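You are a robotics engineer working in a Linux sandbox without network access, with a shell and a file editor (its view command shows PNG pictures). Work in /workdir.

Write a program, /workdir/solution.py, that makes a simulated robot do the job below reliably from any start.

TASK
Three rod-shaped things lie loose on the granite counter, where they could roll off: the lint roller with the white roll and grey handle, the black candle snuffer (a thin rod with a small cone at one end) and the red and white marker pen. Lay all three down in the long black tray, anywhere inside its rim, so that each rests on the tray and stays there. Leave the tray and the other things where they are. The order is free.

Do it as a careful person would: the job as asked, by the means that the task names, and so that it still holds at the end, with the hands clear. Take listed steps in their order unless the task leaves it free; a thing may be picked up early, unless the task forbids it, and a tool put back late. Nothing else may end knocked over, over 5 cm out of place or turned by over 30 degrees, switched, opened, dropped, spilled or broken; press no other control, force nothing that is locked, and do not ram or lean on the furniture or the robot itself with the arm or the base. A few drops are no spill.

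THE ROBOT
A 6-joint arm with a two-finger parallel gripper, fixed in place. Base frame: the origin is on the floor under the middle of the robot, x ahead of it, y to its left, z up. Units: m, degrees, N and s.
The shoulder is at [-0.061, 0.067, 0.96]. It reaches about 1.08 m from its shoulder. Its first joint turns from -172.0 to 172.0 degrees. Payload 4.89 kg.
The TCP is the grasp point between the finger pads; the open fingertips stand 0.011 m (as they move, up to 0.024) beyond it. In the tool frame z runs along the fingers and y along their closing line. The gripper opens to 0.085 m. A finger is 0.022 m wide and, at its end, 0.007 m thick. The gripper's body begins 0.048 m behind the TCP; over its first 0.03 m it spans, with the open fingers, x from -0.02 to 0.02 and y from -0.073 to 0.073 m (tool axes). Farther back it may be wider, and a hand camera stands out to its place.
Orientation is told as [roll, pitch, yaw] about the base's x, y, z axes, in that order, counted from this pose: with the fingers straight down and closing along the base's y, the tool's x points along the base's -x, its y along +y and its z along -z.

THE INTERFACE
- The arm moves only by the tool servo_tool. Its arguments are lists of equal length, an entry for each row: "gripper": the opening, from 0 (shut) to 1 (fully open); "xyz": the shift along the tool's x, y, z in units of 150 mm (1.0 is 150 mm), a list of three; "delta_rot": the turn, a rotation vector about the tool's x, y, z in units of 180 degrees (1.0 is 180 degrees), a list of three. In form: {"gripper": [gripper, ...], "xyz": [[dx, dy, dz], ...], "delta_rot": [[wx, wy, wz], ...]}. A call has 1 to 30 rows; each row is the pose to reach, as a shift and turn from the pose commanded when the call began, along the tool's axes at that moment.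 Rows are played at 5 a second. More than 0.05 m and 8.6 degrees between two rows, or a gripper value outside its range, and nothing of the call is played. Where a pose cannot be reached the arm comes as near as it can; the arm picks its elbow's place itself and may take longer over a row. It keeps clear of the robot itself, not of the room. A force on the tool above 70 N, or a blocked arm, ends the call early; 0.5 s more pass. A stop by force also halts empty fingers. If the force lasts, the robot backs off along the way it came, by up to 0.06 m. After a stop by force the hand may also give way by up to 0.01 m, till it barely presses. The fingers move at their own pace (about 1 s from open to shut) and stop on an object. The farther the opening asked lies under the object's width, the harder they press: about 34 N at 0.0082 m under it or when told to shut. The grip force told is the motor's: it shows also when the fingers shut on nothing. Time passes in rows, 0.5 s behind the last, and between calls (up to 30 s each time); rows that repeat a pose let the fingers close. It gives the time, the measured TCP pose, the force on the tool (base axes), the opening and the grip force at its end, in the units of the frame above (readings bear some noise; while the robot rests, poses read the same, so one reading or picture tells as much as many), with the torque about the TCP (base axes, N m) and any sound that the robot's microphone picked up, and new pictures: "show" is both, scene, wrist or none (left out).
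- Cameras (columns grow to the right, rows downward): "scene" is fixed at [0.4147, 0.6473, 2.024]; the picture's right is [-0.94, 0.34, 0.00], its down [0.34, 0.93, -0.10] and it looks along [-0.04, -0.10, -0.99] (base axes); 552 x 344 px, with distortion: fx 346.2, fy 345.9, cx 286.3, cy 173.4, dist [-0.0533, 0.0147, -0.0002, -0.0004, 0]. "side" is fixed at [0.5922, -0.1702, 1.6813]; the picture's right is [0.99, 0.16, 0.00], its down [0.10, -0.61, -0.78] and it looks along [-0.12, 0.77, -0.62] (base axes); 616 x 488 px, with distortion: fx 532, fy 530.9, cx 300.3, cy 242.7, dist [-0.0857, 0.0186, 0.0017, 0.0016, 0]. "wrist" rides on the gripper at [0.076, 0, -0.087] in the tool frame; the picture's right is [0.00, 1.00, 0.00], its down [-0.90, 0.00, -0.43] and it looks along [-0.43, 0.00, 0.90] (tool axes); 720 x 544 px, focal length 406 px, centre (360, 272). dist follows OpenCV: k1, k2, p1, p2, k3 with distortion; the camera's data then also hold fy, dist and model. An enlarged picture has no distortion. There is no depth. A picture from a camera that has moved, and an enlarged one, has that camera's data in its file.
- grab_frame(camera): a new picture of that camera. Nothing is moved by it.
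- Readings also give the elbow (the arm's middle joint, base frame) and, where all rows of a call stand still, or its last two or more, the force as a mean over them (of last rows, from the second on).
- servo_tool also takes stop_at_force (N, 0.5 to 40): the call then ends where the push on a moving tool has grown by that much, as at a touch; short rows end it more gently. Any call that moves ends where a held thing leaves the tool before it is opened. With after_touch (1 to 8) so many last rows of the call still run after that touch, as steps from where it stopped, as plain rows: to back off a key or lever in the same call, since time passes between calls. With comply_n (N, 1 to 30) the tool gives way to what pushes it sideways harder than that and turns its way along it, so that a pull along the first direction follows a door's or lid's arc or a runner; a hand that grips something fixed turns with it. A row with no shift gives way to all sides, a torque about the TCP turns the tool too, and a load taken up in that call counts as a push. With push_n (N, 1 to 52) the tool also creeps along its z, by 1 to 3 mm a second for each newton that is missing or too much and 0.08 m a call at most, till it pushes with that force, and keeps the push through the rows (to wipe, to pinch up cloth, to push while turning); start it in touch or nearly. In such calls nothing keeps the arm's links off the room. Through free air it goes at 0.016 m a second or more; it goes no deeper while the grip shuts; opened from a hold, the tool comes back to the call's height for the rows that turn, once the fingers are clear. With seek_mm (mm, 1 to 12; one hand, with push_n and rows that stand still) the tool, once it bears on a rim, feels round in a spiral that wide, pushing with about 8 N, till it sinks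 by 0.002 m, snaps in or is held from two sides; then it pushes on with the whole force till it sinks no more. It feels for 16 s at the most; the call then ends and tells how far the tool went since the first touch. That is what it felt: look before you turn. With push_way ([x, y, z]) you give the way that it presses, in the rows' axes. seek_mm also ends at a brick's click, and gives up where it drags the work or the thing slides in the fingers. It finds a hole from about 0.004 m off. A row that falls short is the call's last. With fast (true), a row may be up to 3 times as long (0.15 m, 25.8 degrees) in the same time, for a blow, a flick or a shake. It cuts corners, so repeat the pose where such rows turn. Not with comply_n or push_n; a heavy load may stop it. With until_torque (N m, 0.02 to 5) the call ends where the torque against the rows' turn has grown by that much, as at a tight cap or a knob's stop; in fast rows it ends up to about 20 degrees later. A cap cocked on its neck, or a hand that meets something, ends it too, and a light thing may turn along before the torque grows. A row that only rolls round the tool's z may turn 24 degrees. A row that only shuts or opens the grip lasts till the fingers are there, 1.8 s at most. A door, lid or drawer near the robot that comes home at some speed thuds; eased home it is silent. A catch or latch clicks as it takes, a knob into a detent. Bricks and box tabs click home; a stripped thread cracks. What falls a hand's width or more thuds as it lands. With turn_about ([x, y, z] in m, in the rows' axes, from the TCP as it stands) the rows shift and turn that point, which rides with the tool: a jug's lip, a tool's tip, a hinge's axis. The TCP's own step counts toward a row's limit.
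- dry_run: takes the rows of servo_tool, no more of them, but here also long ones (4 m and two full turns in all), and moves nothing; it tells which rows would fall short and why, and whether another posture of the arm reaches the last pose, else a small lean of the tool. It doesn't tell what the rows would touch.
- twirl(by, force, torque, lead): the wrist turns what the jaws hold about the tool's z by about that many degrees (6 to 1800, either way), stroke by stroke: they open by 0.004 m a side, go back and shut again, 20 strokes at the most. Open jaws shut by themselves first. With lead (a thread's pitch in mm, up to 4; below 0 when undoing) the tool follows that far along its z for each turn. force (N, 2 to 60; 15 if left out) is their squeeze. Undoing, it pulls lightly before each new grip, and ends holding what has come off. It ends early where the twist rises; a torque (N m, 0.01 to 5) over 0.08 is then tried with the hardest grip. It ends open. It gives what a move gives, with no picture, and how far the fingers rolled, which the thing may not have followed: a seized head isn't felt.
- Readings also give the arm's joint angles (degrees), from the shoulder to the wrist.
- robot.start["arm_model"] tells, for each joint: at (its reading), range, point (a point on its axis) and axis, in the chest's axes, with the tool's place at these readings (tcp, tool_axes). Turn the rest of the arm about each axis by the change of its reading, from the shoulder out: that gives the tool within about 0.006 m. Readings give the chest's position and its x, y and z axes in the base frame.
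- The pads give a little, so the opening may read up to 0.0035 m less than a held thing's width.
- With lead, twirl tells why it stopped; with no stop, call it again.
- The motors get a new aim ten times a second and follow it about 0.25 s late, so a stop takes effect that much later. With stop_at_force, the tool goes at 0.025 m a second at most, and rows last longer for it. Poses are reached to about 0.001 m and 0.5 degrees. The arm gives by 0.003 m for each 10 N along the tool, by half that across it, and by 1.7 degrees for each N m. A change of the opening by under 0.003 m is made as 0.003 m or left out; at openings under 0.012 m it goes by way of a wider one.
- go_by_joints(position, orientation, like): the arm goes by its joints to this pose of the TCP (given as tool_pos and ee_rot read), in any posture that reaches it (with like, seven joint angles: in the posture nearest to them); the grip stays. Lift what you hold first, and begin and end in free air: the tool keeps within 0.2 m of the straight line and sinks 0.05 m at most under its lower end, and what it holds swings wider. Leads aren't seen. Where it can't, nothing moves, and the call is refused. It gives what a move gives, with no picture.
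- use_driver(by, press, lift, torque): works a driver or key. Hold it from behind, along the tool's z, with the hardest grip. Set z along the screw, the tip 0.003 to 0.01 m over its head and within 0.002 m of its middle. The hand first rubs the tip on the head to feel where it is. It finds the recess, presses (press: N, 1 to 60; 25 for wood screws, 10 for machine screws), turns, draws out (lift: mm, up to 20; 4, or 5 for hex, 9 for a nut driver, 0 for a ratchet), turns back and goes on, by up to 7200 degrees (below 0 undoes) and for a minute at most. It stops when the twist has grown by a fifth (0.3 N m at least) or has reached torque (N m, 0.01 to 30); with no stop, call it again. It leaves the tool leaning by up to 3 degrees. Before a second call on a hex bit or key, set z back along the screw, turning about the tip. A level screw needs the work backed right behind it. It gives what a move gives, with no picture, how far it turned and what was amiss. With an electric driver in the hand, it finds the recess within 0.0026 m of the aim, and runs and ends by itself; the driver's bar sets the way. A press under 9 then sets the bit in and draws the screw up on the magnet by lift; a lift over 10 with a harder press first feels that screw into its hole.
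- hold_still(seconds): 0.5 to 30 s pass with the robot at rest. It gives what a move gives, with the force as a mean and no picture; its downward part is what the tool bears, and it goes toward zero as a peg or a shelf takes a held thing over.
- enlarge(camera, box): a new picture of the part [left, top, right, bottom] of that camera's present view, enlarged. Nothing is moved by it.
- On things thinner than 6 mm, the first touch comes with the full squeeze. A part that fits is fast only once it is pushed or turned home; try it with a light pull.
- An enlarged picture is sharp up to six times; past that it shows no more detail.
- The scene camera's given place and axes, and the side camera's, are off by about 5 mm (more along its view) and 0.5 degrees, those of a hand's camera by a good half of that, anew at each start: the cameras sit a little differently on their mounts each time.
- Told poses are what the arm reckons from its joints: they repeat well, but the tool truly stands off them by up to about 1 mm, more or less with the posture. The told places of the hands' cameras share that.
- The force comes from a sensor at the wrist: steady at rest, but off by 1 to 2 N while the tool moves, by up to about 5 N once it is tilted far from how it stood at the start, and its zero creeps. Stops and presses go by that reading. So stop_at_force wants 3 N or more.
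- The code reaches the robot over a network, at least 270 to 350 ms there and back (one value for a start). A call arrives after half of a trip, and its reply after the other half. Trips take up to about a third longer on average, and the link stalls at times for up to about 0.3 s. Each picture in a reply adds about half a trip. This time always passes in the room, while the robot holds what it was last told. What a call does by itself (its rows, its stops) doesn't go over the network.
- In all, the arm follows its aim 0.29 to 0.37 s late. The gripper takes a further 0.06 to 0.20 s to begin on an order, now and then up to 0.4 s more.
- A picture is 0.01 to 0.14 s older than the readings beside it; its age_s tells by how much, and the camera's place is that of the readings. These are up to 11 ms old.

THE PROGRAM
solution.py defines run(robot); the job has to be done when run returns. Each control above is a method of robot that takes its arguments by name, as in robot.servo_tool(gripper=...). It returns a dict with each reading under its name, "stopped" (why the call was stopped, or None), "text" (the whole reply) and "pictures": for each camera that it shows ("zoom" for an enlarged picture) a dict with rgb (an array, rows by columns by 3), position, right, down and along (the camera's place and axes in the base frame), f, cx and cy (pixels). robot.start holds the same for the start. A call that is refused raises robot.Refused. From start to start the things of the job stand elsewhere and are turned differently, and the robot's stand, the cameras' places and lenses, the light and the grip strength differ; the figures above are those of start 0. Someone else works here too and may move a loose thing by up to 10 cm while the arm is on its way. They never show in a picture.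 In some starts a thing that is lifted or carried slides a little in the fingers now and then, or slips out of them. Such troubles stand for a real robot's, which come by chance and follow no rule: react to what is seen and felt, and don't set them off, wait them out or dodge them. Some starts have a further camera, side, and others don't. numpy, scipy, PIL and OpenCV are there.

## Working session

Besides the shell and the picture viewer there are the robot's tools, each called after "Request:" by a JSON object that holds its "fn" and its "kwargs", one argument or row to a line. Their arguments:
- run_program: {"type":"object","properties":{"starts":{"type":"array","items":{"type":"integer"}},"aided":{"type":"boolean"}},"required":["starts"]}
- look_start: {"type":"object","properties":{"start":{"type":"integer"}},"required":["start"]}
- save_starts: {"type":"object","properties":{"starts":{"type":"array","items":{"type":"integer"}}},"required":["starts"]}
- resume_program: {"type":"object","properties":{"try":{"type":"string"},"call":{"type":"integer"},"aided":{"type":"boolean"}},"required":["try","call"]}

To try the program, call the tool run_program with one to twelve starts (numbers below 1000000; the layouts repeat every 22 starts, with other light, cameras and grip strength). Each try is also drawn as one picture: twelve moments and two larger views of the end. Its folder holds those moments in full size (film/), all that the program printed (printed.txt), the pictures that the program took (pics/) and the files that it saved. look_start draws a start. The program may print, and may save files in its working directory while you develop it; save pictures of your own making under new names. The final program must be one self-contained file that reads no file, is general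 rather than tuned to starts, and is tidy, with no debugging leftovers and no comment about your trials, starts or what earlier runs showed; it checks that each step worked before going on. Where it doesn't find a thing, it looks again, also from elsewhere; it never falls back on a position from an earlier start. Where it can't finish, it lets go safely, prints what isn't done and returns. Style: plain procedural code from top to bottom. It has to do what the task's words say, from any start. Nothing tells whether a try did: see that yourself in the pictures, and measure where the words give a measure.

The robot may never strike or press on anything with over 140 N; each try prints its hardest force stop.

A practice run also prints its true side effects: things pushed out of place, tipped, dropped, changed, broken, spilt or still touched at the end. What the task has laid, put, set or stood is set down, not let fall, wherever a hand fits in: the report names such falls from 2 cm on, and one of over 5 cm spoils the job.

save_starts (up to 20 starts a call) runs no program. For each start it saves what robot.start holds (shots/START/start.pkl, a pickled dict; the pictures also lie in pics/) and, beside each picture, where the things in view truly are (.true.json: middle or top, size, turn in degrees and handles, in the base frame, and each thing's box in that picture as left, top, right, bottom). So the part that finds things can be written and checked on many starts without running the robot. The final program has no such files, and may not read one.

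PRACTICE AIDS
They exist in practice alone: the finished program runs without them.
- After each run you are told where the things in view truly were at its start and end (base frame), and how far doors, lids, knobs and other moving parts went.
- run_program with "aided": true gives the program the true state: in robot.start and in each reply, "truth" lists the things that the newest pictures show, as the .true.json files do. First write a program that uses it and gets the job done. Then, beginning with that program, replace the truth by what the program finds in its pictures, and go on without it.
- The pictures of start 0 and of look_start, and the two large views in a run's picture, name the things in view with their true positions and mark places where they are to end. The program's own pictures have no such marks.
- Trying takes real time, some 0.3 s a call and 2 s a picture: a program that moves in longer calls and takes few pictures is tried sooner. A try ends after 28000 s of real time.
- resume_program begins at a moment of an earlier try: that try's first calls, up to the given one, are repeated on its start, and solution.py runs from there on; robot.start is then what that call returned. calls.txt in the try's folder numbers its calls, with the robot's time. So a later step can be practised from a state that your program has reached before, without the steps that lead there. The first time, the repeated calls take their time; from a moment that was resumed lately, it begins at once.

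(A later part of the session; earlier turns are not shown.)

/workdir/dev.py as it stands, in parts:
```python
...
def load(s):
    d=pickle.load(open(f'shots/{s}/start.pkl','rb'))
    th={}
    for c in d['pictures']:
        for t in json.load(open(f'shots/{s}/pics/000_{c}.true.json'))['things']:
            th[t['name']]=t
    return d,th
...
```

View /workdir/runs/004_start0/film.png

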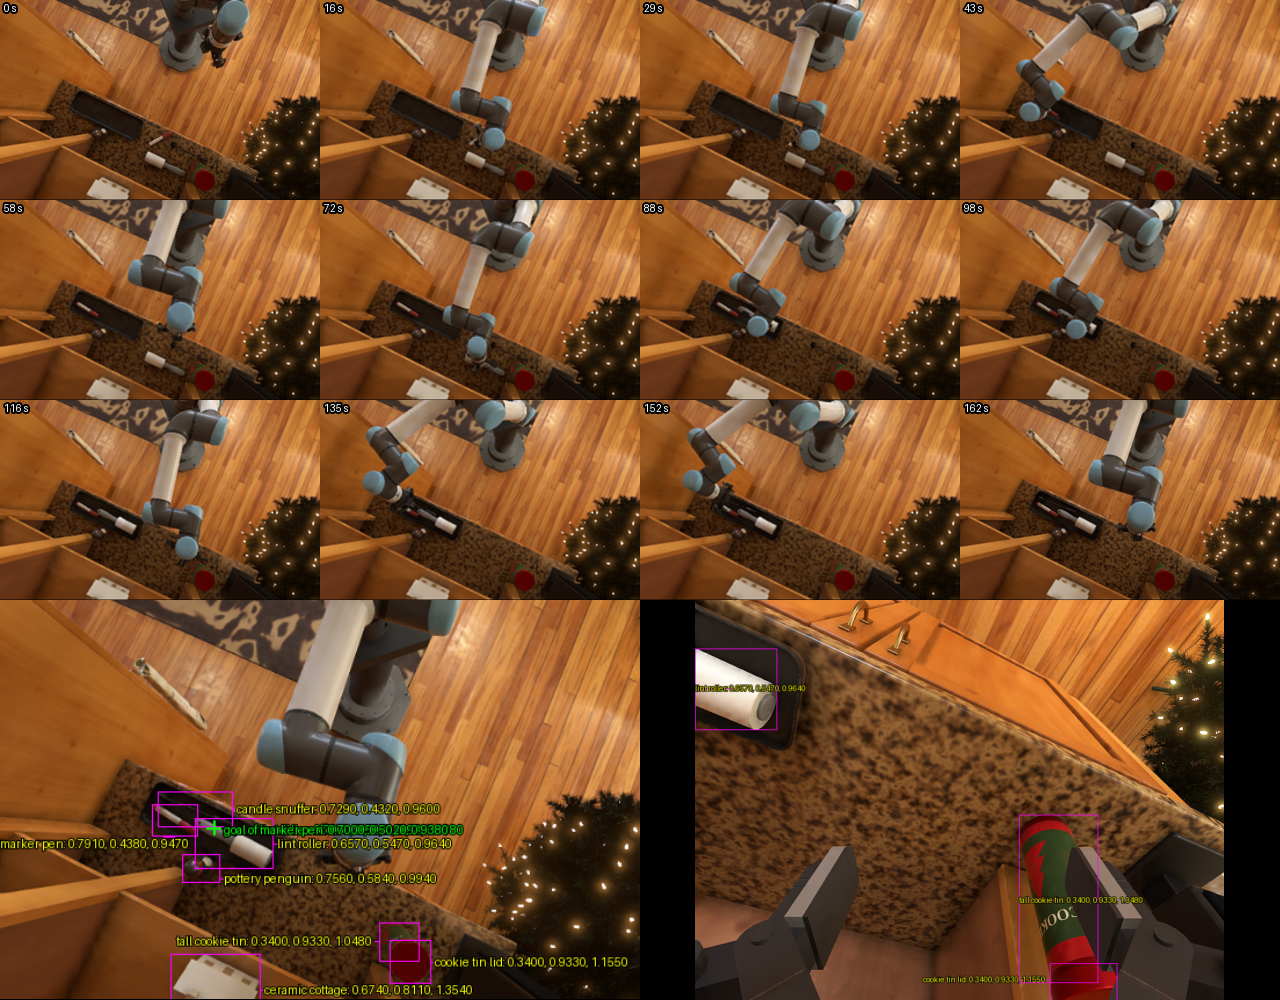

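```bash
cd /workdir; cut -c1-260 runs/004_start0/printed.txt | head -40; cat > mont.py <<'E'
import sys,pickle,cv2,numpy as np
L=pickle.load(open(sys.argv[1]+'/log.pkl','rb'))['log']
sel=[int(a) for a in sys.argv[2:]] or range(len(L))
ims=[]
n=6 if len(sel)>12 else 4 if len(sel)>4 else 2
w=min(720,1920//n); h=w*544//720
for i in sel:
    im=cv2.resize(cv2.imdecode(L[i]['pic']['rgb'],1)[...,::-1],(w,h),interpolation=cv2.INTER_AREA).copy()
    cv2.putText(im,f"{i} {L[i]['tag']}",(3,14),0,.5,(0,255,255),1); ims.append(im)
while len(ims)%n: ims.append(ims[0]*0)
cv2.imwrite('/workdir/v/a.png',np.vstack([np.hstack(ims[i:i+n]) for i in range(0,len(ims),n)]))
E
python3 mont.py runs/004_start0
```

```text
True [41.8, 24.9, 0.0, 51.1, 88.2, 89.4, -3.2]
True [53.7, 32.5, 0.0, 41.5, 83.9, 87.2, -15.9]
True [31.4, 25.5, 0.0, 52.4, 87.5, 91.9, 11.1]
== marker pen [ 0.      3.1416  0.     -0.1745  0.0186] [ 0.4688  0.7175  0.9614  0.1571  0.     -0.1745] [ 0.7876  0.4403  0.9654 -0.8901  0.     -0.1745]
[24.1] gap 0.0364 F [-0.5, -0.3, 0.2] M [0.07, -0.08, 0.02] stop None down [-0.      0.0002  0.     -0.0009  0.0052  0.0052]
[26.6] gap 0.0167 F [-0.5, 0.1, 0.3] M [0.01, -0.08, 0.01] stop None shut 34.5
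    shut marker pen marker pen moved [0.    0.002] 0 [0.933, 0.953] 4
[{'name': 'marker pen', 'centre': [0.472, 0.72, 0.943], 'size': [0.135, 0.02, 0.018], 'yaw': -171.0, 'tilt': 4, 'foot_top_z': [0.933, 0.953]}]
[29.2] gap 0.0167 F [-0.3, -1.0, -0.9] M [0.13, -0.08, 0.02] stop None carry
[33.4] gap 0.0167 F [-0.3, -0.7, -0.6] M [0.09, -0.06, 0.02] stop None carry
[33.4] gap 0.0167 F [-0.3, -0.7, -0.6] M [0.09, -0.06, 0.02] stop None carry
[36.8] gap 0.0167 F [-1.5, -0.3, -0.8] M [0.04, -0.26, 0.07] stop None carry
    above marker pen marker pen moved [ 0.319 -0.281] -60 [0.969, 0.989] 4
[{'name': 'marker pen', 'centre': [0.791, 0.439, 0.979], 'size': [0.135, 0.02, 0.018], 'yaw': 129.0, 'tilt': 4, 'foot_top_z': [0.969, 0.989]}]
[40.1] gap 0.0167 F [-0.5, -1.2, 0.2] M [0.19, -0.1, 0.05] stop None near [ 0.0002  0.0002  0.0054  0.0032 -0.0017 -0.    ]
[43.1] gap 0.0167 F [0.9, -1.1, 0.1] M [0.19, 0.06, 0.01] stop stopped in row 11: the force on the tool changed by as much as was asked; the commanded pose now lies on the row's line, as far along as the tool got touch [ 0.0002  0.0003  0.0005  0.0032 -0.0017 
[{'name': 'marker pen', 'centre': [0.791, 0.438, 0.947], 'size': [0.135, 0.02, 0.018], 'yaw': 129.0, 'tilt': 4, 'foot_top_z': [0.937, 0.957]}]
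[45.2] gap 0.0275 F [0.1, -1.2, -1.0] M [0.16, -0.02, 0.03] stop None open
== lint roller [0.03   0.     0.3665 0.1745 0.0091] [ 0.5121  0.8264  0.9678 -0.7854  0.3665  0.1745] [0.6348 0.5695 0.9724 2.3038 0.     0.1745]
[71.6] gap 0.0691 F [0.6, -1.0, 0.6] M [0.09, 0.08, 0.07] stop None down [-0.0002 -0.0002  0.0005 -0.0059 -0.002   0.0068]
[74.2] gap 0.0517 F [0.4, -0.9, 0.4] M [0.08, 0.07, 0.05] stop None shut 33.6
[{'name': 'lint roller', 'centre': [0.492, 0.851, 0.96], 'size': [0.217, 0.051, 0.051], 'yaw': -45.0, 'tilt': 1, 'foot_top_z': [0.934, 0.986], 'handles': [[0.452, 0.891, 0.96]]}]
[76.7] gap 0.0517 F [0.4, -0.6, -1.5] M [0.11, 0.03, 0.04] stop None carry
[80.7] gap 0.0517 F [-0.2, -0.8, -1.1] M [0.11, 0.01, 0.02] stop None carry
[87.7] gap 0.0517 F [-0.4, -0.9, -2.1] M [0.1, -0.11, 0.03] stop None carry
[89.5] gap 0.0517 F [-0.3, -0.4, -1.4] M [0.06, -0.09, 0.03] stop None carry
    above lint roller lint roller moved [ 0.163 -0.305] 177 [0.961, 1.029] 20
[{'name': 'lint roller', 'centre': [0.655, 0.546, 0.995], 'size': [0.217, 0.051, 0.051], 'yaw': 132.0, 'tilt': 20, 'foot_top_z': [0.961, 1.029], 'handles': [[0.693, 0.504, 0.995]]}]
[92.8] gap 0.0517 F [-0.3, -0.7, -1.3] M [0.11, -0.06, 0.02] stop None near [-0.0002  0.0004  0.0052 -0.0017  0.     -0.0017]
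[95.5] gap 0.0517 F [-0.4, -0.5, 0.2] M [0.05, -0.15, 0.03] stop stopped in row 9: the force on the tool changed by as much as was asked; the commanded pose now lies on the row's line, as far along as the tool got touch [ 0.0004  0.0007  0.0009 -0.0017  0.    
[{'name': 'lint roller', 'centre': [0.656, 0.547, 0.964], 'size': [0.217, 0.051, 0.051], 'yaw': 132.0, 'tilt': 20, 'foot_top_z': [0.93, 0.997], 'handles': [[0.694, 0.505, 0.963]]}]
[97.9] gap 0.0605 F [-0.4, -0.4, 0.5] M [0.07, -0.08, 0.02] stop None open
== candle snuffer [ 0.015   3.1416 -0.1222 -0.1745  0.006 ] [ 0.3599  0.8272  0.9732  2.3835 -0.1222 -0.1745] [ 0.7395  0.4203  0.9772  2.4359 -0.1222 -0.1745]
[124.0] gap 0.0232 F [-0.1, -1.2, 0.2] M [0.16, -0.02, 0.01] stop None down [-0.0008 -0.0007  0.0005  0.001   0.0053  0.0005]
[126.5] gap 0.0049 F [-0.2, -1.1, 0.2] M [0.16, -0.01, 0.0] stop None shut 30.8
[{'name': 'candle snuffer', 'centre': [0.349, 0.838, 0.956], 'size': [0.218, 0.034, 0.045], 'yaw': -45.0, 'tilt': 2, 'foot_top_z': [0.933, 0.98]}]
[129.0] gap 0.0049 F [0.1, -0.9, -1.7] M [0.15, 0.01, 0.01] stop None carry
[135.0] gap 0.0049 F [0.5, 0.2, -1.3] M [-0.05, 0.07, 0.01] stop None carry
[136.8] gap 0.0049 F [0.1, -0.8, -1.1] M [0.11, 0.03, 0.02] stop None carry
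[139.2] gap 0.0049 F [0.2, -0.9, 0.0] M [0.08, 0.03, 0.04] stop None carry
```

View /workdir/v/a.png

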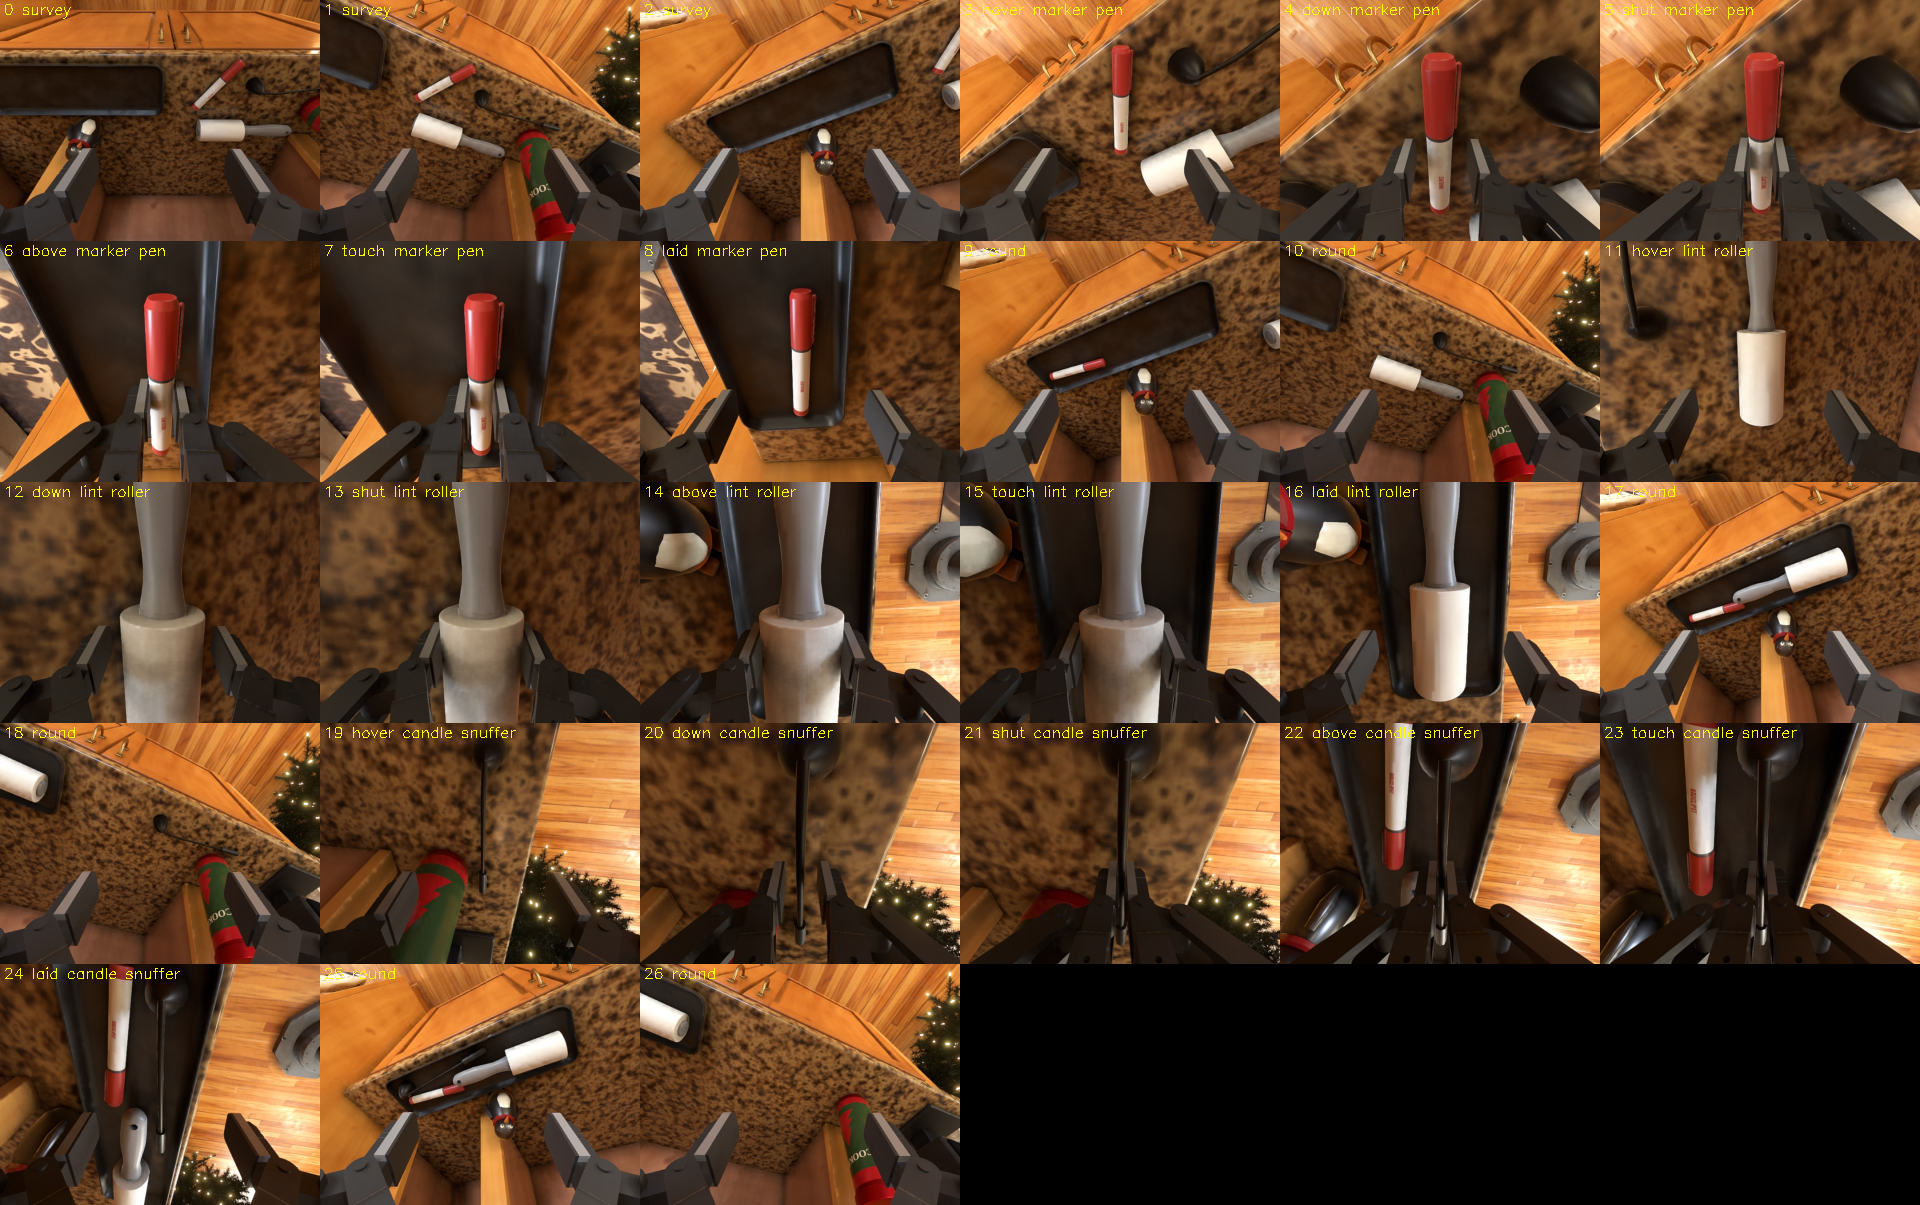

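```bash
cd /workdir && ls && wc -l src/*.py && cat src/a_head.py src/b_geom.py
```

```text
dev.py
m1.py
m2.py
mont.py
pics
runs
shots
solution.py
src
start0
summ.py
t_plan.py
v
   76 src/a_head.py
  185 src/b_geom.py
  186 src/d_plan.py
   57 src/e_move.py
   98 src/x_aided.py
  602 total
"""Lay the lint roller, the candle snuffer and the marker pen in the long black tray.

Lengths are in metres and angles in radians, in the base frame.
The place of a thing is (x, y, z of what it lies on, yaw, roll about its length).
The pose of the hand is (x, y, z, yaw, roll, pitch): the fingers start straight down and are
turned about the vertical, then about the line across the jaws, then about their closing line.
A grip is (spot along the thing, yaw of the hand against the thing, roll, pitch, set-back of the
TCP behind the thing's axis).
"""
import itertools

import cv2
import numpy as np
from scipy.optimize import least_squares
from scipy.spatial.transform import Rotation

DEG = np.pi / 180
UP = np.array([0.0, 0.0, 1.0])

# ---------------------------------------------------------------- sizes

FINGERS_DOWN = np.diag([-1.0, 1.0, -1.0])
FULL_GAP = 0.085
SHOULDER = np.array([0.06, 0.0, 0.96])
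UPPER_ARM, FOREARM, WRIST_LINK, WRIST_SIDE, ARM_SIDE, HAND_LENGTH = 0.425, 0.392, 0.1, 0.127, 0.134, 0.242

COUNTER_Z = 0.934
TRAY_FLOOR = 0.004
TRAY_RIM = 0.022
TRAY_OUTER = np.array([0.2, 0.06])
TRAY_INNER = np.array([0.193, 0.053])

# Boxes (x0, x1, y0, y1, z0, z1) from the middle of the counter's front edge; y runs to the back.
BAY, POST, SHELF_FRONT, SIDE_WALL = 0.271, 0.06, 0.204, 0.584
FURNITURE = [(-1.0, 1.0, 0.0, 0.6, -0.9, -0.015),
             (-1.0, 1.0, SHELF_FRONT, 0.6, 0.335, 1.2),
             (-1.0, -BAY, SHELF_FRONT, 0.6, 0.0, 1.2),
             (BAY, BAY + POST, SHELF_FRONT, 0.6, 0.0, 1.2),
             (BAY, 1.0, SHELF_FRONT, 0.6, 0.3, 1.2),
             (SIDE_WALL - POST, 1.0, SHELF_FRONT, 0.6, 0.0, 1.2),
             (-1.0, 1.0, 0.5, 0.6, 0.0, 1.2),
             (SIDE_WALL, 1.0, -0.2, 0.6, -0.9, 1.2),
             (-1.0, -0.455, 0.02, 0.6, 0.0, 1.2)]

# Round parts: (along, height, radius) at either end, and the colour.
PARTS = {
    "marker pen": [((-0.0675, 0.009, 0.009), (-0.059, 0.009, 0.009), "red"),
                   ((-0.059, 0.009, 0.009), (0.02, 0.009, 0.009), "white"),
                   ((0.022, 0.009, 0.009), (0.0675, 0.009, 0.009), "red")],
    "lint roller": [((-0.1085, 0.0255, 0.0135), (0.006, 0.0255, 0.0125), "grey"),
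                    ((0.006, 0.0255, 0.0255), (0.1085, 0.0255, 0.0255), "white")],
    "candle snuffer": [((-0.109, 0.0057, 0.0057), (-0.061, 0.0165, 0.0057), "black"),
                       ((-0.061, 0.0165, 0.0023), (0.058, 0.043, 0.0023), "black"),
                       ((0.058, 0.043, 0.0023), (0.084, 0.043, 0.0023), "black"),
                       ((0.087, 0.034, 0.009), (0.092, 0.008, 0.017), "black")],
    "cookie tin": [((0.0, 0.0, 0.039), (0.0, 0.19, 0.039), "green"),
                   ((0.0, 0.19, 0.042), (0.0, 0.231, 0.042), "red")],
    "penguin": [((0.0, 0.0, 0.038), (0.0, 0.07, 0.038), "black"),
                ((0.0, 0.07, 0.03), (0.0, 0.121, 0.03), "black")],
}
RODS = ["marker pen", "lint roller", "candle snuffer"]
STANDING = ["cookie tin", "penguin"]

# Where a rod may be held, the best spot first, and the spot above which it balances.
SPOTS = {"marker pen": [0.0, -0.018, 0.018, -0.036, 0.036],
         "lint roller": [0.03, 0.05, 0.07, -0.02, -0.045],
         "candle snuffer": [0.015, 0.035, -0.01, -0.035]}

TIP_CLEARANCE = 0.002
LEAST_ROOM = 0.002
AMPLE_ROOM = 0.015
HOVER = 0.09
ROLLS = np.arange(-42, 43, 7) * DEG
PITCHES = np.arange(-40, 41, 10) * DEG
CARRY_HEIGHTS = (0.036, 0.05, 0.068, 0.095)
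NO_WAY = 50.0

# ---------------------------------------------------------------- geometry


def wrap(angle):
    return (angle + np.pi) % (2 * np.pi) - np.pi


def unit(vectors):
    return vectors / np.maximum(np.linalg.norm(vectors, axis=-1, keepdims=True), 1e-9)


def turned(places, vectors):
    """Vectors (m, 3) of a thing's own frame, in the base frame for each of the places (..., 5)."""
    cos, sin = np.cos(places[..., 3, None]), np.sin(places[..., 3, None])
    x, y, z = np.asarray(vectors, float).T
    return np.stack([cos * x - sin * y, sin * x + cos * y, z + 0 * cos], -1)


def placed(places, points):
    return places[..., None, :3] + turned(places, points)


def local(place, points):
    return (points - place[:3]) @ turned(place, np.eye(3)).T


def tool_axes(poses):
    return Rotation.from_euler("ZXY", poses[..., 3:]).as_matrix() @ FINGERS_DOWN


def backed_off(poses, distance):
    moved = np.array(poses)
    moved[..., :3] -= distance * tool_axes(poses)[..., 2]
    return moved


def raised(poses, height):
    return poses + np.array([0, 0, height, 0, 0, 0])


def parts_of(name, roll=0.0):
    """The thing's parts as (start, end, start radius, end radius, colour) in its own frame."""
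    parts = []
    for start, end, colour in PARTS[name]:
        parts.append((np.array([start[0], 0, start[1]]), np.array([end[0], 0, end[1]]), start[2], end[2], colour))
    return parts


def balls_of(name, roll=0.0):
    """Rows (x, y, z, radius) that fill the thing, in its own frame."""
    rows = []
    for start, end, first, last, _ in parts_of(name, roll):
        length = np.linalg.norm(end - start)
        inset = min(0.6 * min(first, last) / length, 0.5)
        for share in np.linspace(inset, 1 - inset, int(length / 0.016) + 2):
            rows.append([*(start + share * (end - start)), first + share * (last - first)])
    return np.array(rows)


def axis_at(name, roll, spot):
    """The point on the rod's axis at this spot, the axis' direction and the radius there."""
    for start, end, first, last, _ in parts_of(name, roll):
        if spot <= end[0]:
            share = (spot - start[0]) / (end[0] - start[0])
            return start + share * (end - start), unit(end - start), first + share * (last - first)


# ---------------------------------------------------------------- room to move
# An obstacle is an upright prism: (x, y, yaw, half length, half width, rounding, bottom, top).


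def box_prisms(place, boxes):
    rows = []
    for x0, x1, y0, y1, z0, z1 in boxes:
        x, y, z = placed(place, [[(x0 + x1) / 2, (y0 + y1) / 2, 0]])[0]
        rows.append([x, y, place[3], (x1 - x0) / 2, (y1 - y0) / 2, 0, z + z0, z + z1])
    return rows


def prisms_of(name, place):
    if name == "counter":
        return box_prisms(place, FURNITURE)
    if name == "tray":
        (a, b), (c, d) = TRAY_OUTER, TRAY_INNER
        walls = [(-a, a, d, b), (-a, a, -b, -d), (c, a, -b, b), (-a, -c, -b, b)]
        corners = [(*sorted([i * (c - 0.005), i * a]), *sorted([j * (d - 0.005), j * b]))
                   for i in (-1, 1) for j in (-1, 1)]
        return box_prisms(place, [(*wall, 0, TRAY_RIM) for wall in walls + corners])
    rows = []
    for start, end, first, last, _ in parts_of(name, place[4]):
        (x0, y0, z0), (x1, y1, z1) = placed(place, [start, end])
        radius, length = max(first, last), np.hypot(x1 - x0, y1 - y0)
        if length > abs(z1 - z0):
            shape = [length / 2, radius, 0, place[2], max(z0, z1) + radius]
        else:
            shape = [0, 0, radius, place[2], max(z0, z1)]
        rows.append([(x0 + x1) / 2, (y0 + y1) / 2, np.arctan2(y1 - y0, x1 - x0), *shape])
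    return rows


def obstacles(world, without=()):
    return [row for name, place in world.items() if name not in without for row in prisms_of(name, place)]


def room(balls, prisms):
    """The least distance between the balls (n, m, 4) and the prisms, for each of the n cases."""
    x, y, z, radius = np.moveaxis(balls.astype(np.float32), -1, 0).copy()
    least = np.full(x.shape, 1.0, np.float32)
    for px, py, yaw, length, width, rounding, bottom, top in np.array(prisms, np.float32):
        cos, sin = np.cos(yaw), np.sin(yaw)
        along = np.maximum(abs((x - px) * cos + (y - py) * sin) - length, 0)
        across = np.maximum(abs((y - py) * cos - (x - px) * sin) - width, 0)
        flat = np.maximum(np.sqrt(along ** 2 + across ** 2) - rounding, 0)
        high = np.maximum(np.maximum(bottom - z, z - top), 0)
        np.minimum(least, flat ** 2 + high ** 2, out=least)
    return (np.sqrt(least) - radius).min(-1)


def tip_depth(gap):
    """How far the fingertips stand beyond the TCP at this opening."""
    return 0.024 - 0.013 * ((gap - 0.009) / 0.076) ** 2


def tip_drop(poses, gap):
    """How far the lowest corner of the fingertips lies under the TCP."""
    x, y, z = tool_axes(poses)[..., 2, :].T
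    return 0.011 * abs(x) + (gap / 2 + 0.007) * abs(y) - tip_depth(gap) * z


def finger_balls(gap):
    """Rows (x, y, z, radius) that cover the fingers, in the tool frame."""
    finger = [(0.007, 0.0035, 0.004, 0.0045), (0.0055, 0.006, 0.015, 0.007),
              (0.004, 0.008, 0.03, 0.009), (0.004, 0.016, 0.05, 0.017)]
    return np.array([[i * x, j * (gap / 2 + out), tip_depth(gap) - back, radius]
                     for x, out, back, radius in finger for i in (-1, 1) for j in (-1, 1)])


def hand_balls(gap):
    """Rows (x, y, z, radius) that cover the knuckles, the palm, the camera and the wrist."""
    knuckle = 0.032 + 0.5 * gap / 2
    return np.array([[0, knuckle, -0.055, 0.024], [0, -knuckle, -0.055, 0.024],
                     [0, 0.046, -0.085, 0.026], [0, -0.046, -0.085, 0.026], [0, 0, -0.08, 0.04],
                     [0.081, 0, -0.097, 0.032], [0.05, 0, -0.105, 0.02], [-0.04, 0, -0.11, 0.024],
                     *[[0, 0, -back, 0.05] for back in (0.115, 0.15, 0.185, 0.22, 0.25, 0.27)]])


def on_hand(poses, balls):
    centres = poses[:, None, :3] + balls[:, :3] @ tool_axes(poses).transpose(0, 2, 1)
    return np.concatenate([centres, np.broadcast_to(balls[:, 3:], (len(poses), len(balls), 1))], -1)


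def arm_at(poses):
    """Balls that cover the arm at these poses, and how well the joints stay inside their ranges."""
    axes = tool_axes(poses)
    wrist = poses[:, :3] - HAND_LENGTH * axes[..., 2]
    x, y, _ = (wrist - SHOULDER).T
    bearing = np.arctan2(y, x) - np.arcsin(np.minimum(ARM_SIDE / np.hypot(x, y), 1))
    left = np.stack([-np.sin(bearing), np.cos(bearing), 0 * bearing], -1)
    link = unit(np.cross(axes[..., 2], left))
    bend = wrist - WRIST_LINK * link
    end = bend - WRIST_SIDE * left
    span = np.linalg.norm(end - SHOULDER, axis=-1, keepdims=True)
    out = (end - SHOULDER) / span
    along = np.minimum((span ** 2 + UPPER_ARM ** 2 - FOREARM ** 2) / (2 * span), UPPER_ARM)
    elbow = SHOULDER + along * out + np.sqrt(UPPER_ARM ** 2 - along ** 2) * np.cross(out, left)
    centres = [wrist - 0.05 * link, bend, bend - 0.025 * link, bend - 0.06 * left, end, end - 0.025 * left]
    centres += [end + share * (elbow - end) for share in (0.15, 0.3, 0.5, 0.75)]
    balls = np.concatenate([np.stack(centres, 1), np.full((len(poses), len(centres), 1), 0.055)], -1)
    twist = np.arctan2((link * axes[..., 1]).sum(-1), -(link * axes[..., 0]).sum(-1))
    twist = wrap(twist - bearing + poses[:, 3]) + bearing - poses[:, 3]
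    slack = np.minimum(0.5 * (UPPER_ARM + FOREARM - 0.005 - span[:, 0]), 0.05 * (165 * DEG - abs(twist)))
    return balls, slack


def robot_room(poses, gap, prisms, load=None):
    """The room that the robot has at each pose; load holds the balls of what it carries."""
    arm, slack = arm_at(poses)
    hand = np.vstack([finger_balls(gap), hand_balls(gap)] + ([] if load is None else [load]))
    return np.minimum(room(np.concatenate([on_hand(poses, hand), arm], 1), prisms), slack)


def tightness(distance):
    """A cost that is zero with ample room and grows as the room shrinks."""
    return 4 * np.maximum(1 - distance / AMPLE_ROOM, 0) ** 2
```

```bash
cd /workdir && cat src/d_plan.py src/e_move.py src/x_aided.py
```

```text
# ---------------------------------------------------------------- planning


def between(corners):
    """Poses at short steps along straight legs through the corners."""
    legs = []
    for start, goal in zip(corners, corners[1:]):
        steps = max(np.linalg.norm(goal[:3] - start[:3]) / 0.012, abs(goal[3:] - start[3:]).max() / (5 * DEG))
        legs.append(np.linspace(start, goal, int(steps) + 2))
    return np.vstack(legs)


def plan_route(world, start, goal, gap, without=(), load=None):
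    """The poses to pass on the way to the goal, straight or by a detour; None if there is no way."""
    prisms = obstacles(world, without)
    wanted = min(0.008, robot_room(np.array([start, goal]), gap, prisms, load).min() - 0.001)
    if robot_room(between([start, goal]), gap, prisms, load).min() >= wanted:
        return [goal]
    shifts = np.array(list(itertools.product((0, -0.06, 0.06), (0, -0.04, 0.04, -0.1, -0.2), (0, 0.03, 0.07, 0.15))))
    shifts = turned(world["counter"], shifts[np.argsort(np.linalg.norm(shifts, axis=1) + 3 * shifts[:, 2])])
    routes = []
    for shift, way, turns in itertools.product(shifts, (0.5, 0.25, 0.75, 0.05, 0.95), ((0, 0), (1, 1), (0, 1))):
        vias = [start + np.array([way] * 3 + [turn] * 3) * (goal - start) + np.r_[shift, 0, 0, 0] for turn in turns]
        if load is None or local(world["counter"], vias[0][:3])[1] > 0.04:
            routes.append([start, *vias, goal])
    routes = np.array(routes).reshape(-1, 4, 6)
    for share, leg in itertools.product((0.5, 0.8, 0.2), (1, 0, 2)):
        if len(routes):
            poses = routes[:, leg] + share * (routes[:, leg + 1] - routes[:, leg])
            routes = routes[robot_room(poses, gap, prisms, load) >= wanted]
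    for route in routes[:40]:
        if robot_room(between(route), gap, prisms, load).min() >= wanted:
            return list(route[1:])
    return None


def width_at(name, spot):
    return 2 * axis_at(name, 0.0, spot)[2]


def release_gap(width):
    return max(width + 0.009, 0.014)


def grip_poses(name, places, grips):
    """The hand's poses that hold the rod at the places (n, 5) by the grips (n, 5) of one spot."""
    places, grips = np.broadcast_arrays(np.atleast_2d(places), np.atleast_2d(grips))
    _, yaw, roll, pitch, setback = grips.T
    point, way, _ = axis_at(name, places[0, 4], grips[0, 0])
    point = placed(places, [point])[:, 0]
    square = np.arctan2(way[1], way[0]) + np.arcsin(np.tan(np.arcsin(way[2])) * np.tan(roll) * np.cos(yaw))
    ahead = np.arctan2(point[:, 1], point[:, 0])
    yaw = ahead + wrap(places[:, 3] + square + yaw - ahead)
    return backed_off(np.c_[point, yaw, roll, pitch], setback[:, None])


def load_of(name, place, pose):
    """The balls of the rod in the tool frame, when the hand at this pose holds it at this place."""
    balls = balls_of(name, place[4])
    balls[:, :3] = (placed(place, balls[:, :3]) - pose[:3]) @ tool_axes(pose)
    return balls


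def list_grips(world, name, without=()):
    """Distinct ways to take the rod, the best first: dicts of cost, grip, opening, pose and load."""
    place, others = world[name], obstacles(world, [name, *without])
    found = []
    for spot, spare in itertools.product(SPOTS[name], (0.018, 0.009)):
        width = width_at(name, spot)
        gap = max(width + spare, 0.014)
        grips = np.array(list(itertools.product([spot], (0, np.pi), ROLLS, PITCHES, [0])))
        poses = grip_poses(name, place, grips)
        drop = np.maximum(tip_drop(poses, gap), tip_drop(poses, width))
        setback = (drop + TIP_CLEARANCE + place[2] - poses[:, 2]) / -tool_axes(poses)[:, 2, 2]
        grips[:, 4] = np.maximum(setback, tip_depth(width) - 0.018)
        bite = np.maximum(tip_depth(width) - grips[:, 4], 1e-4)
        poses = grip_poses(name, place, grips)
        free = np.min([robot_room(backed_off(poses, back), gap, others) for back in (0, 0.02, 0.045)]
                      + [robot_room(backed_off(poses, HOVER), FULL_GAP, others),
                         robot_room(raised(poses, CARRY_HEIGHTS[0]), width, others),
                         room(on_hand(poses, hand_balls(gap)), prisms_of(name, place))], 0)
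        cost = (tightness(free) + 25 * abs(spot - SPOTS[name][0]) + 60 * (0.018 - spare) + 0.006 / bite
                + 3 * grips[:, 2] ** 2 + 2 * grips[:, 3] ** 2)
        found += [{"cost": cost[i], "grip": grips[i], "gap": gap, "pose": poses[i]}
                  for i in np.flatnonzero((free > LEAST_ROOM) & (bite > 0.0025))]
    distinct = []
    for way in sorted(found, key=lambda way: way["cost"]):
        if len(distinct) < 24 and all(abs(way["grip"] - other["grip"]).dot([0, 1, 1.2, 1, 0]) > 0.16 for other in distinct):
            distinct.append(dict(way, load=load_of(name, place, way["pose"])))
    return distinct


def list_slots(world, name, others):
    """Places for the rod in the tray, its balls and the fingertips' at each, and what each place costs."""
    now = world[name]
    balls = balls_of(name, now[4])
    reach = TRAY_INNER[0] - (abs(balls[:, 0]) + balls[:, 3]).max() - 0.012
    grid = np.array(list(itertools.product(np.linspace(-reach, reach, 5), np.linspace(-0.03, 0.03, 11),
                                           (0, np.pi), np.array([-6, -3, 0, 3, 6]) * DEG)))
    slots = np.c_[placed(world["tray"], np.c_[grid[:, :2], np.full(len(grid), TRAY_FLOOR)]),
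                  world["tray"][3] + grid[:, 2] + grid[:, 3], np.full(len(grid), now[4])]
    (x, y, z), _, radius = axis_at(name, now[4], SPOTS[name][0])
    balls = np.vstack([balls] + [[x, y + side * (radius + 0.005), z, 0.008] for side in (-1, 1)])
    balls = np.concatenate([placed(slots, balls[:, :3]), np.tile(balls[:, 3:], (len(slots), 1, 1))], -1)
    free = room(balls, others)
    cost = tightness(free)
    if name == "lint roller":
        cost -= 2 * np.linalg.norm(slots[:, :2] - now[:2], axis=1)
    fit = free >= min(0.006, free.max() - 0.002)
    return slots[fit], balls[fit].astype(np.float32), cost[fit]


def list_layings(world, name, ways, others):
    """What it costs to lay the rod in each slot by each way of holding it, and the hand's pose for that."""
    slots, balls, slot_cost = list_slots(world, name, others)
    held, costs, poses = [], [], []
    for way in ways:
        spot, yaw, roll, pitch, setback = way["grip"]
        width = width_at(name, spot)
        for laid_roll in [roll] if name == "candle snuffer" else sorted({roll, 0.0, -roll}):
            pose = grip_poses(name, slots, [spot, yaw, laid_roll, pitch, setback])
            free = np.minimum(robot_room(pose, release_gap(width), others, way["load"]),
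                              robot_room(raised(pose, CARRY_HEIGHTS[1]), width, others))
            cost = way["cost"] + slot_cost + tightness(free) + 3 * laid_roll ** 2 + 0.3 * abs(pose[:, 3] - way["pose"][3])
            held.append(way)
            costs.append(np.where(free > LEAST_ROOM, cost, NO_WAY))
            poses.append(pose)
    return {"slots": slots, "balls": balls, "ways": held, "costs": np.array(costs), "poses": np.array(poses)}


def cost_of_the_rest(layings):
    """For each slot of the first rod, the cost of the best way to lay the later rods beside it."""
    total = np.zeros([len(laying["slots"]) for laying in layings], np.float32)
    for i, later in enumerate(layings[1:], 1):
        total += later["costs"].min(0).reshape([-1 if k == i else 1 for k in range(len(layings))])
        xs, ys, _, radii = np.moveaxis(later["balls"], -1, 0)
        for j, earlier in enumerate(layings[:i]):
            apart = np.ones((total.shape[j], total.shape[i]), np.float32)
            for x, y, _, radius in earlier["balls"][:, :-2].transpose(1, 2, 0)[..., None, None]:
                apart = np.minimum(apart, (np.sqrt((x - xs) ** 2 + (y - ys) ** 2) - radius - radii).min(-1))
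            total += tightness(apart).reshape([total.shape[k] if k in (i, j) else 1 for k in range(len(layings))])
    return total.reshape(len(total), -1).min(1)


def plan_carry(world, name, way, goal):
    """The lowest clear route for the held rod to a pose right above the goal; None if there is none."""
    others, start, load = obstacles(world, [name]), way["pose"], way["load"]
    width = width_at(name, way["grip"][0])
    underside = (on_hand(start[None], load)[0, :, 2] - load[:, 3]).min() - COUNTER_Z
    for height in CARRY_HEIGHTS:
        lifted, above = raised(start, max(height - underside, 0)), raised(goal, height - TRAY_FLOOR)
        lifts = robot_room(between([start, lifted]), width, others, load)
        sinks = robot_room(between([above, goal]), width, others, load)
        if lifts.min() < min(lifts[0], LEAST_ROOM) - 0.001 or sinks.min() < 0.001:
            return None
        route = min(lifts[-1], sinks[0]) > 0.005 and plan_route(world, lifted, above, width, [name], load)
        if route:
            return [lifted] + route
    return None


def plan_transfer(world, name, ways, later):
    """The best of the ways to hold the rod, with its slot, route and last pose; None if none will do."""
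    others = obstacles(world, [name, *later])
    layings = [list_layings(world, name, ways, others)] if ways else []
    for other in later:
        grips = list_grips(world, other, RODS)
        layings += [list_layings(world, other, grips, others)] if ways and grips else []
    if not layings:
        return None
    first = layings[0]
    costs = np.where(first["costs"] < NO_WAY, first["costs"] + cost_of_the_rest(layings), np.inf)
    plans = []
    for _ in range(25):
        row, slot = np.unravel_index(np.argmin(costs), costs.shape)
        if len(plans) == 4 or costs[row, slot] >= min([plan["cost"] for plan in plans], default=np.inf):
            break
        way, goal = first["ways"][row], first["poses"][row, slot]
        route = plan_carry(world, name, way, goal)
        if route:
            extra_height = max(pose[2] for pose in route) - goal[2] - CARRY_HEIGHTS[0]
            plans.append(dict(way, cost=costs[row, slot] + 40 * max(extra_height, 0), slot=first["slots"][slot],
                              route=route, goal=goal))
        costs[row, abs(first["poses"][row] - goal).dot([1, 1, 0, 0.1, 0, 0]) < 0.06] = np.inf
    return min(plans, key=lambda plan: plan["cost"], default=None)

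# ---------------------------------------------------------------- moving


def hand_pose(job):
    reading = job["reading"]
    yaw, roll, pitch = Rotation.from_euler("xyz", reading["ee_rot"], degrees=True).as_euler("ZXY")
    bearing = reading["joint angles"][0] * DEG
    return np.r_[reading["tool_pos"], bearing + wrap(yaw - bearing), roll, pitch]


def play(job, poses, gaps, **options):
    """Send the poses as rows; tells whether all of them were played."""
    gaps = np.broadcast_to(gaps, len(poses))
    for first in range(0, len(poses), 30):
        here, rows = hand_pose(job), poses[first:first + 30]
        axes = tool_axes(here)
        job["reading"] = job["robot"].servo_tool(
            gripper=(gaps[first:first + 30] / FULL_GAP).tolist(),
            xyz=((rows[:, :3] - here[:3]) @ axes / 0.15).tolist(),
            delta_rot=(Rotation.from_matrix(axes.T @ tool_axes(rows)).as_rotvec() / np.pi).tolist(),
            **options)
        if job["reading"]["stopped"]:
            return False
    return True


def move(job, goal, gap, step=0.04, **options):
    """Go straight to the goal, starting and ending softly, by at most this step in a row."""
    start = hand_pose(job)
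    turn = np.linalg.norm(goal[3:] - start[3:]) + abs(goal[4:] - start[4:]).max()
    rows = max(np.linalg.norm(goal[:3] - start[:3]) / step, turn / (7.5 * DEG))
    speeds = np.ones(int(rows) + 3)
    speeds[[0, -1]], speeds[[1, -2]] = 0.3, 0.7
    shares = np.r_[np.cumsum(speeds) / speeds.sum(), 1]
    return play(job, start + shares[:, None] * (goal - start), gap, **options)


def follow(job, route, gap, step=0.04):
    return all(abs(pose - hand_pose(job)).max() < 0.004 or move(job, pose, gap, step) for pose in route)


def set_gap(job, gaps):
    """Stand still and take the fingers through these openings."""
    play(job, np.tile(hand_pose(job), (len(gaps), 1)), np.array(gaps))


def travel(job, world, goal):
    """Take the open, empty hand to the goal; tells whether it got there."""
    route = plan_route(world, hand_pose(job), goal, FULL_GAP)
    return bool(route) and follow(job, route, FULL_GAP)


def lookout(world, x, y, height, yaw, pitch):
    """A pose of the hand from which to look, given in the counter's frame."""
    counter = world["counter"]
    return np.r_[placed(counter, [[x, y, height]])[0], counter[3] + (90 + yaw) * DEG, 0, pitch * DEG]

import pickle
np.set_printoptions(precision=4, suppress=True, linewidth=200)
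NAMES = {"long black tray": "tray", "tall cookie tin": "cookie tin", "pottery penguin": "penguin"}
LOG = []


def say(job, *a):
    r = job["reading"]
    print(f"[{r['time_s']}] gap {r['finger_gap']} F {r['contact_force']} M {r['moment']} stop {r['stopped']}", *a)


def look(job, world, tag):
    r = job["robot"].grab_frame(camera="wrist")
    p = dict(r["pictures"]["wrist"]); p["rgb"] = cv2.imencode(".png", p["rgb"])[1]
    LOG.append(dict(tag=tag, pic=p, truth=r["truth"], pose=hand_pose(job), gap=job["reading"]["finger_gap"]))
    for t in r["truth"]:
        n = NAMES.get(t["name"], t["name"])
        if n in RODS + STANDING + ["tray"]:
            new = np.array([*t["centre"][:2], COUNTER_Z if t["foot_top_z"][0] < 0.936 else COUNTER_Z + TRAY_FLOOR, t["yaw"] * DEG, 0])
            if n in world and np.linalg.norm(new[:2] - world[n][:2]) > 0.002:
                print("   ", tag, n, "moved", (new - world[n])[:2], round(wrap(new[3] - world[n][3]) / DEG), t["foot_top_z"], t["tilt"])
            world[n] = new
    return r["truth"]


def in_tray(world, name):
    b = balls_of(name)
    q = local(world["tray"], placed(world[name], b[:, :3]))
    return bool((abs(q[:, :2]) + 0.5 * b[:, 3:] < TRAY_INNER).all())


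def run(robot):
    job = {"robot": robot, "reading": robot.start}
    t = [t for t in robot.start["truth"] if t["name"] == "black tray"][0]
    S = np.sqrt(.5)
    a, d = (t["top"][0] - t["top"][1]) * S, (t["top"][0] + t["top"][1]) * S
    if abs(t["yaw"] + 45) > 5:
        a, d = 0.2, 0.8
    a -= .294; d -= .073
    world = {"counter": np.array([(a + d) * S, (d - a) * S, COUNTER_Z, -45 * DEG, 0])}
    views = [(0.1, -0.02, 0.29, 0, -12), (-0.06, -0.02, 0.27, 25, -10), (0.24, -0.02, 0.27, -25, -10)]
    try:
        for v in views:
            print(travel(job, world, lookout(world, *v)), job["reading"]["joint angles"])
            look(job, world, "survey")
        for attempt in range(9):
            left = [n for n in RODS if not in_tray(world, n)]
            if not left:
                break
            for name in left:
                later = [n for n in left if n != name]
                plan = plan_transfer(world, name, list_grips(world, name), later)
                if plan:
                    break
            else:
                print("NO PLAN"); break
            print("==", name, plan["grip"], plan["pose"], plan["goal"])
            if not travel(job, world, backed_off(plan["pose"], HOVER)):
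                say(job, "no travel"); continue
            before = world[name]
            look(job, world, "hover " + name)
            if np.linalg.norm(world[name][:2] - before[:2]) > 0.003:
                continue
            set_gap(job, [plan["gap"]])
            move(job, backed_off(plan["pose"], 0.05), plan["gap"])
            ok = move(job, plan["pose"], plan["gap"], 0.005, stop_at_force=6)
            say(job, "down", hand_pose(job) - plan["pose"])
            look(job, world, "down " + name)
            set_gap(job, [0, 0])
            say(job, "shut", job["reading"]["gripper_force"])
            print([t for t in look(job, world, "shut " + name) if t["name"] == name])
            width = width_at(name, plan["grip"][0])
            held = abs(job["reading"]["finger_gap"] - width) < max(0.3 * width, 0.003)
            for pose in plan["route"]:
                if held:
                    held = follow(job, [pose], 0, 0.025)
                    say(job, "carry")
            print([t for t in look(job, world, "above " + name) if t["name"] == name])
            if held:
                held = move(job, raised(plan["goal"], 0.005), 0, 0.005, stop_at_force=4)
                say(job, "near", hand_pose(job) - plan["goal"])
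                if held:
                    move(job, raised(plan["goal"], -0.006), 0, 0.001, stop_at_force=3)
                    say(job, "touch", hand_pose(job) - plan["goal"])
                print([t for t in look(job, world, "touch " + name) if t["name"] == name])
            gap = release_gap(width)
            set_gap(job, [gap, gap])
            say(job, "open")
            move(job, backed_off(hand_pose(job), 0.05), gap, 0.015)
            set_gap(job, [FULL_GAP])
            world[name] = plan["slot"]
            look(job, world, "laid " + name)
            for v in views[2:0:-1]:
                travel(job, world, lookout(world, *v))
                look(job, world, "round")
    finally:
        pickle.dump(dict(log=LOG, counter=world["counter"]), open("log.pkl", "wb"))
```

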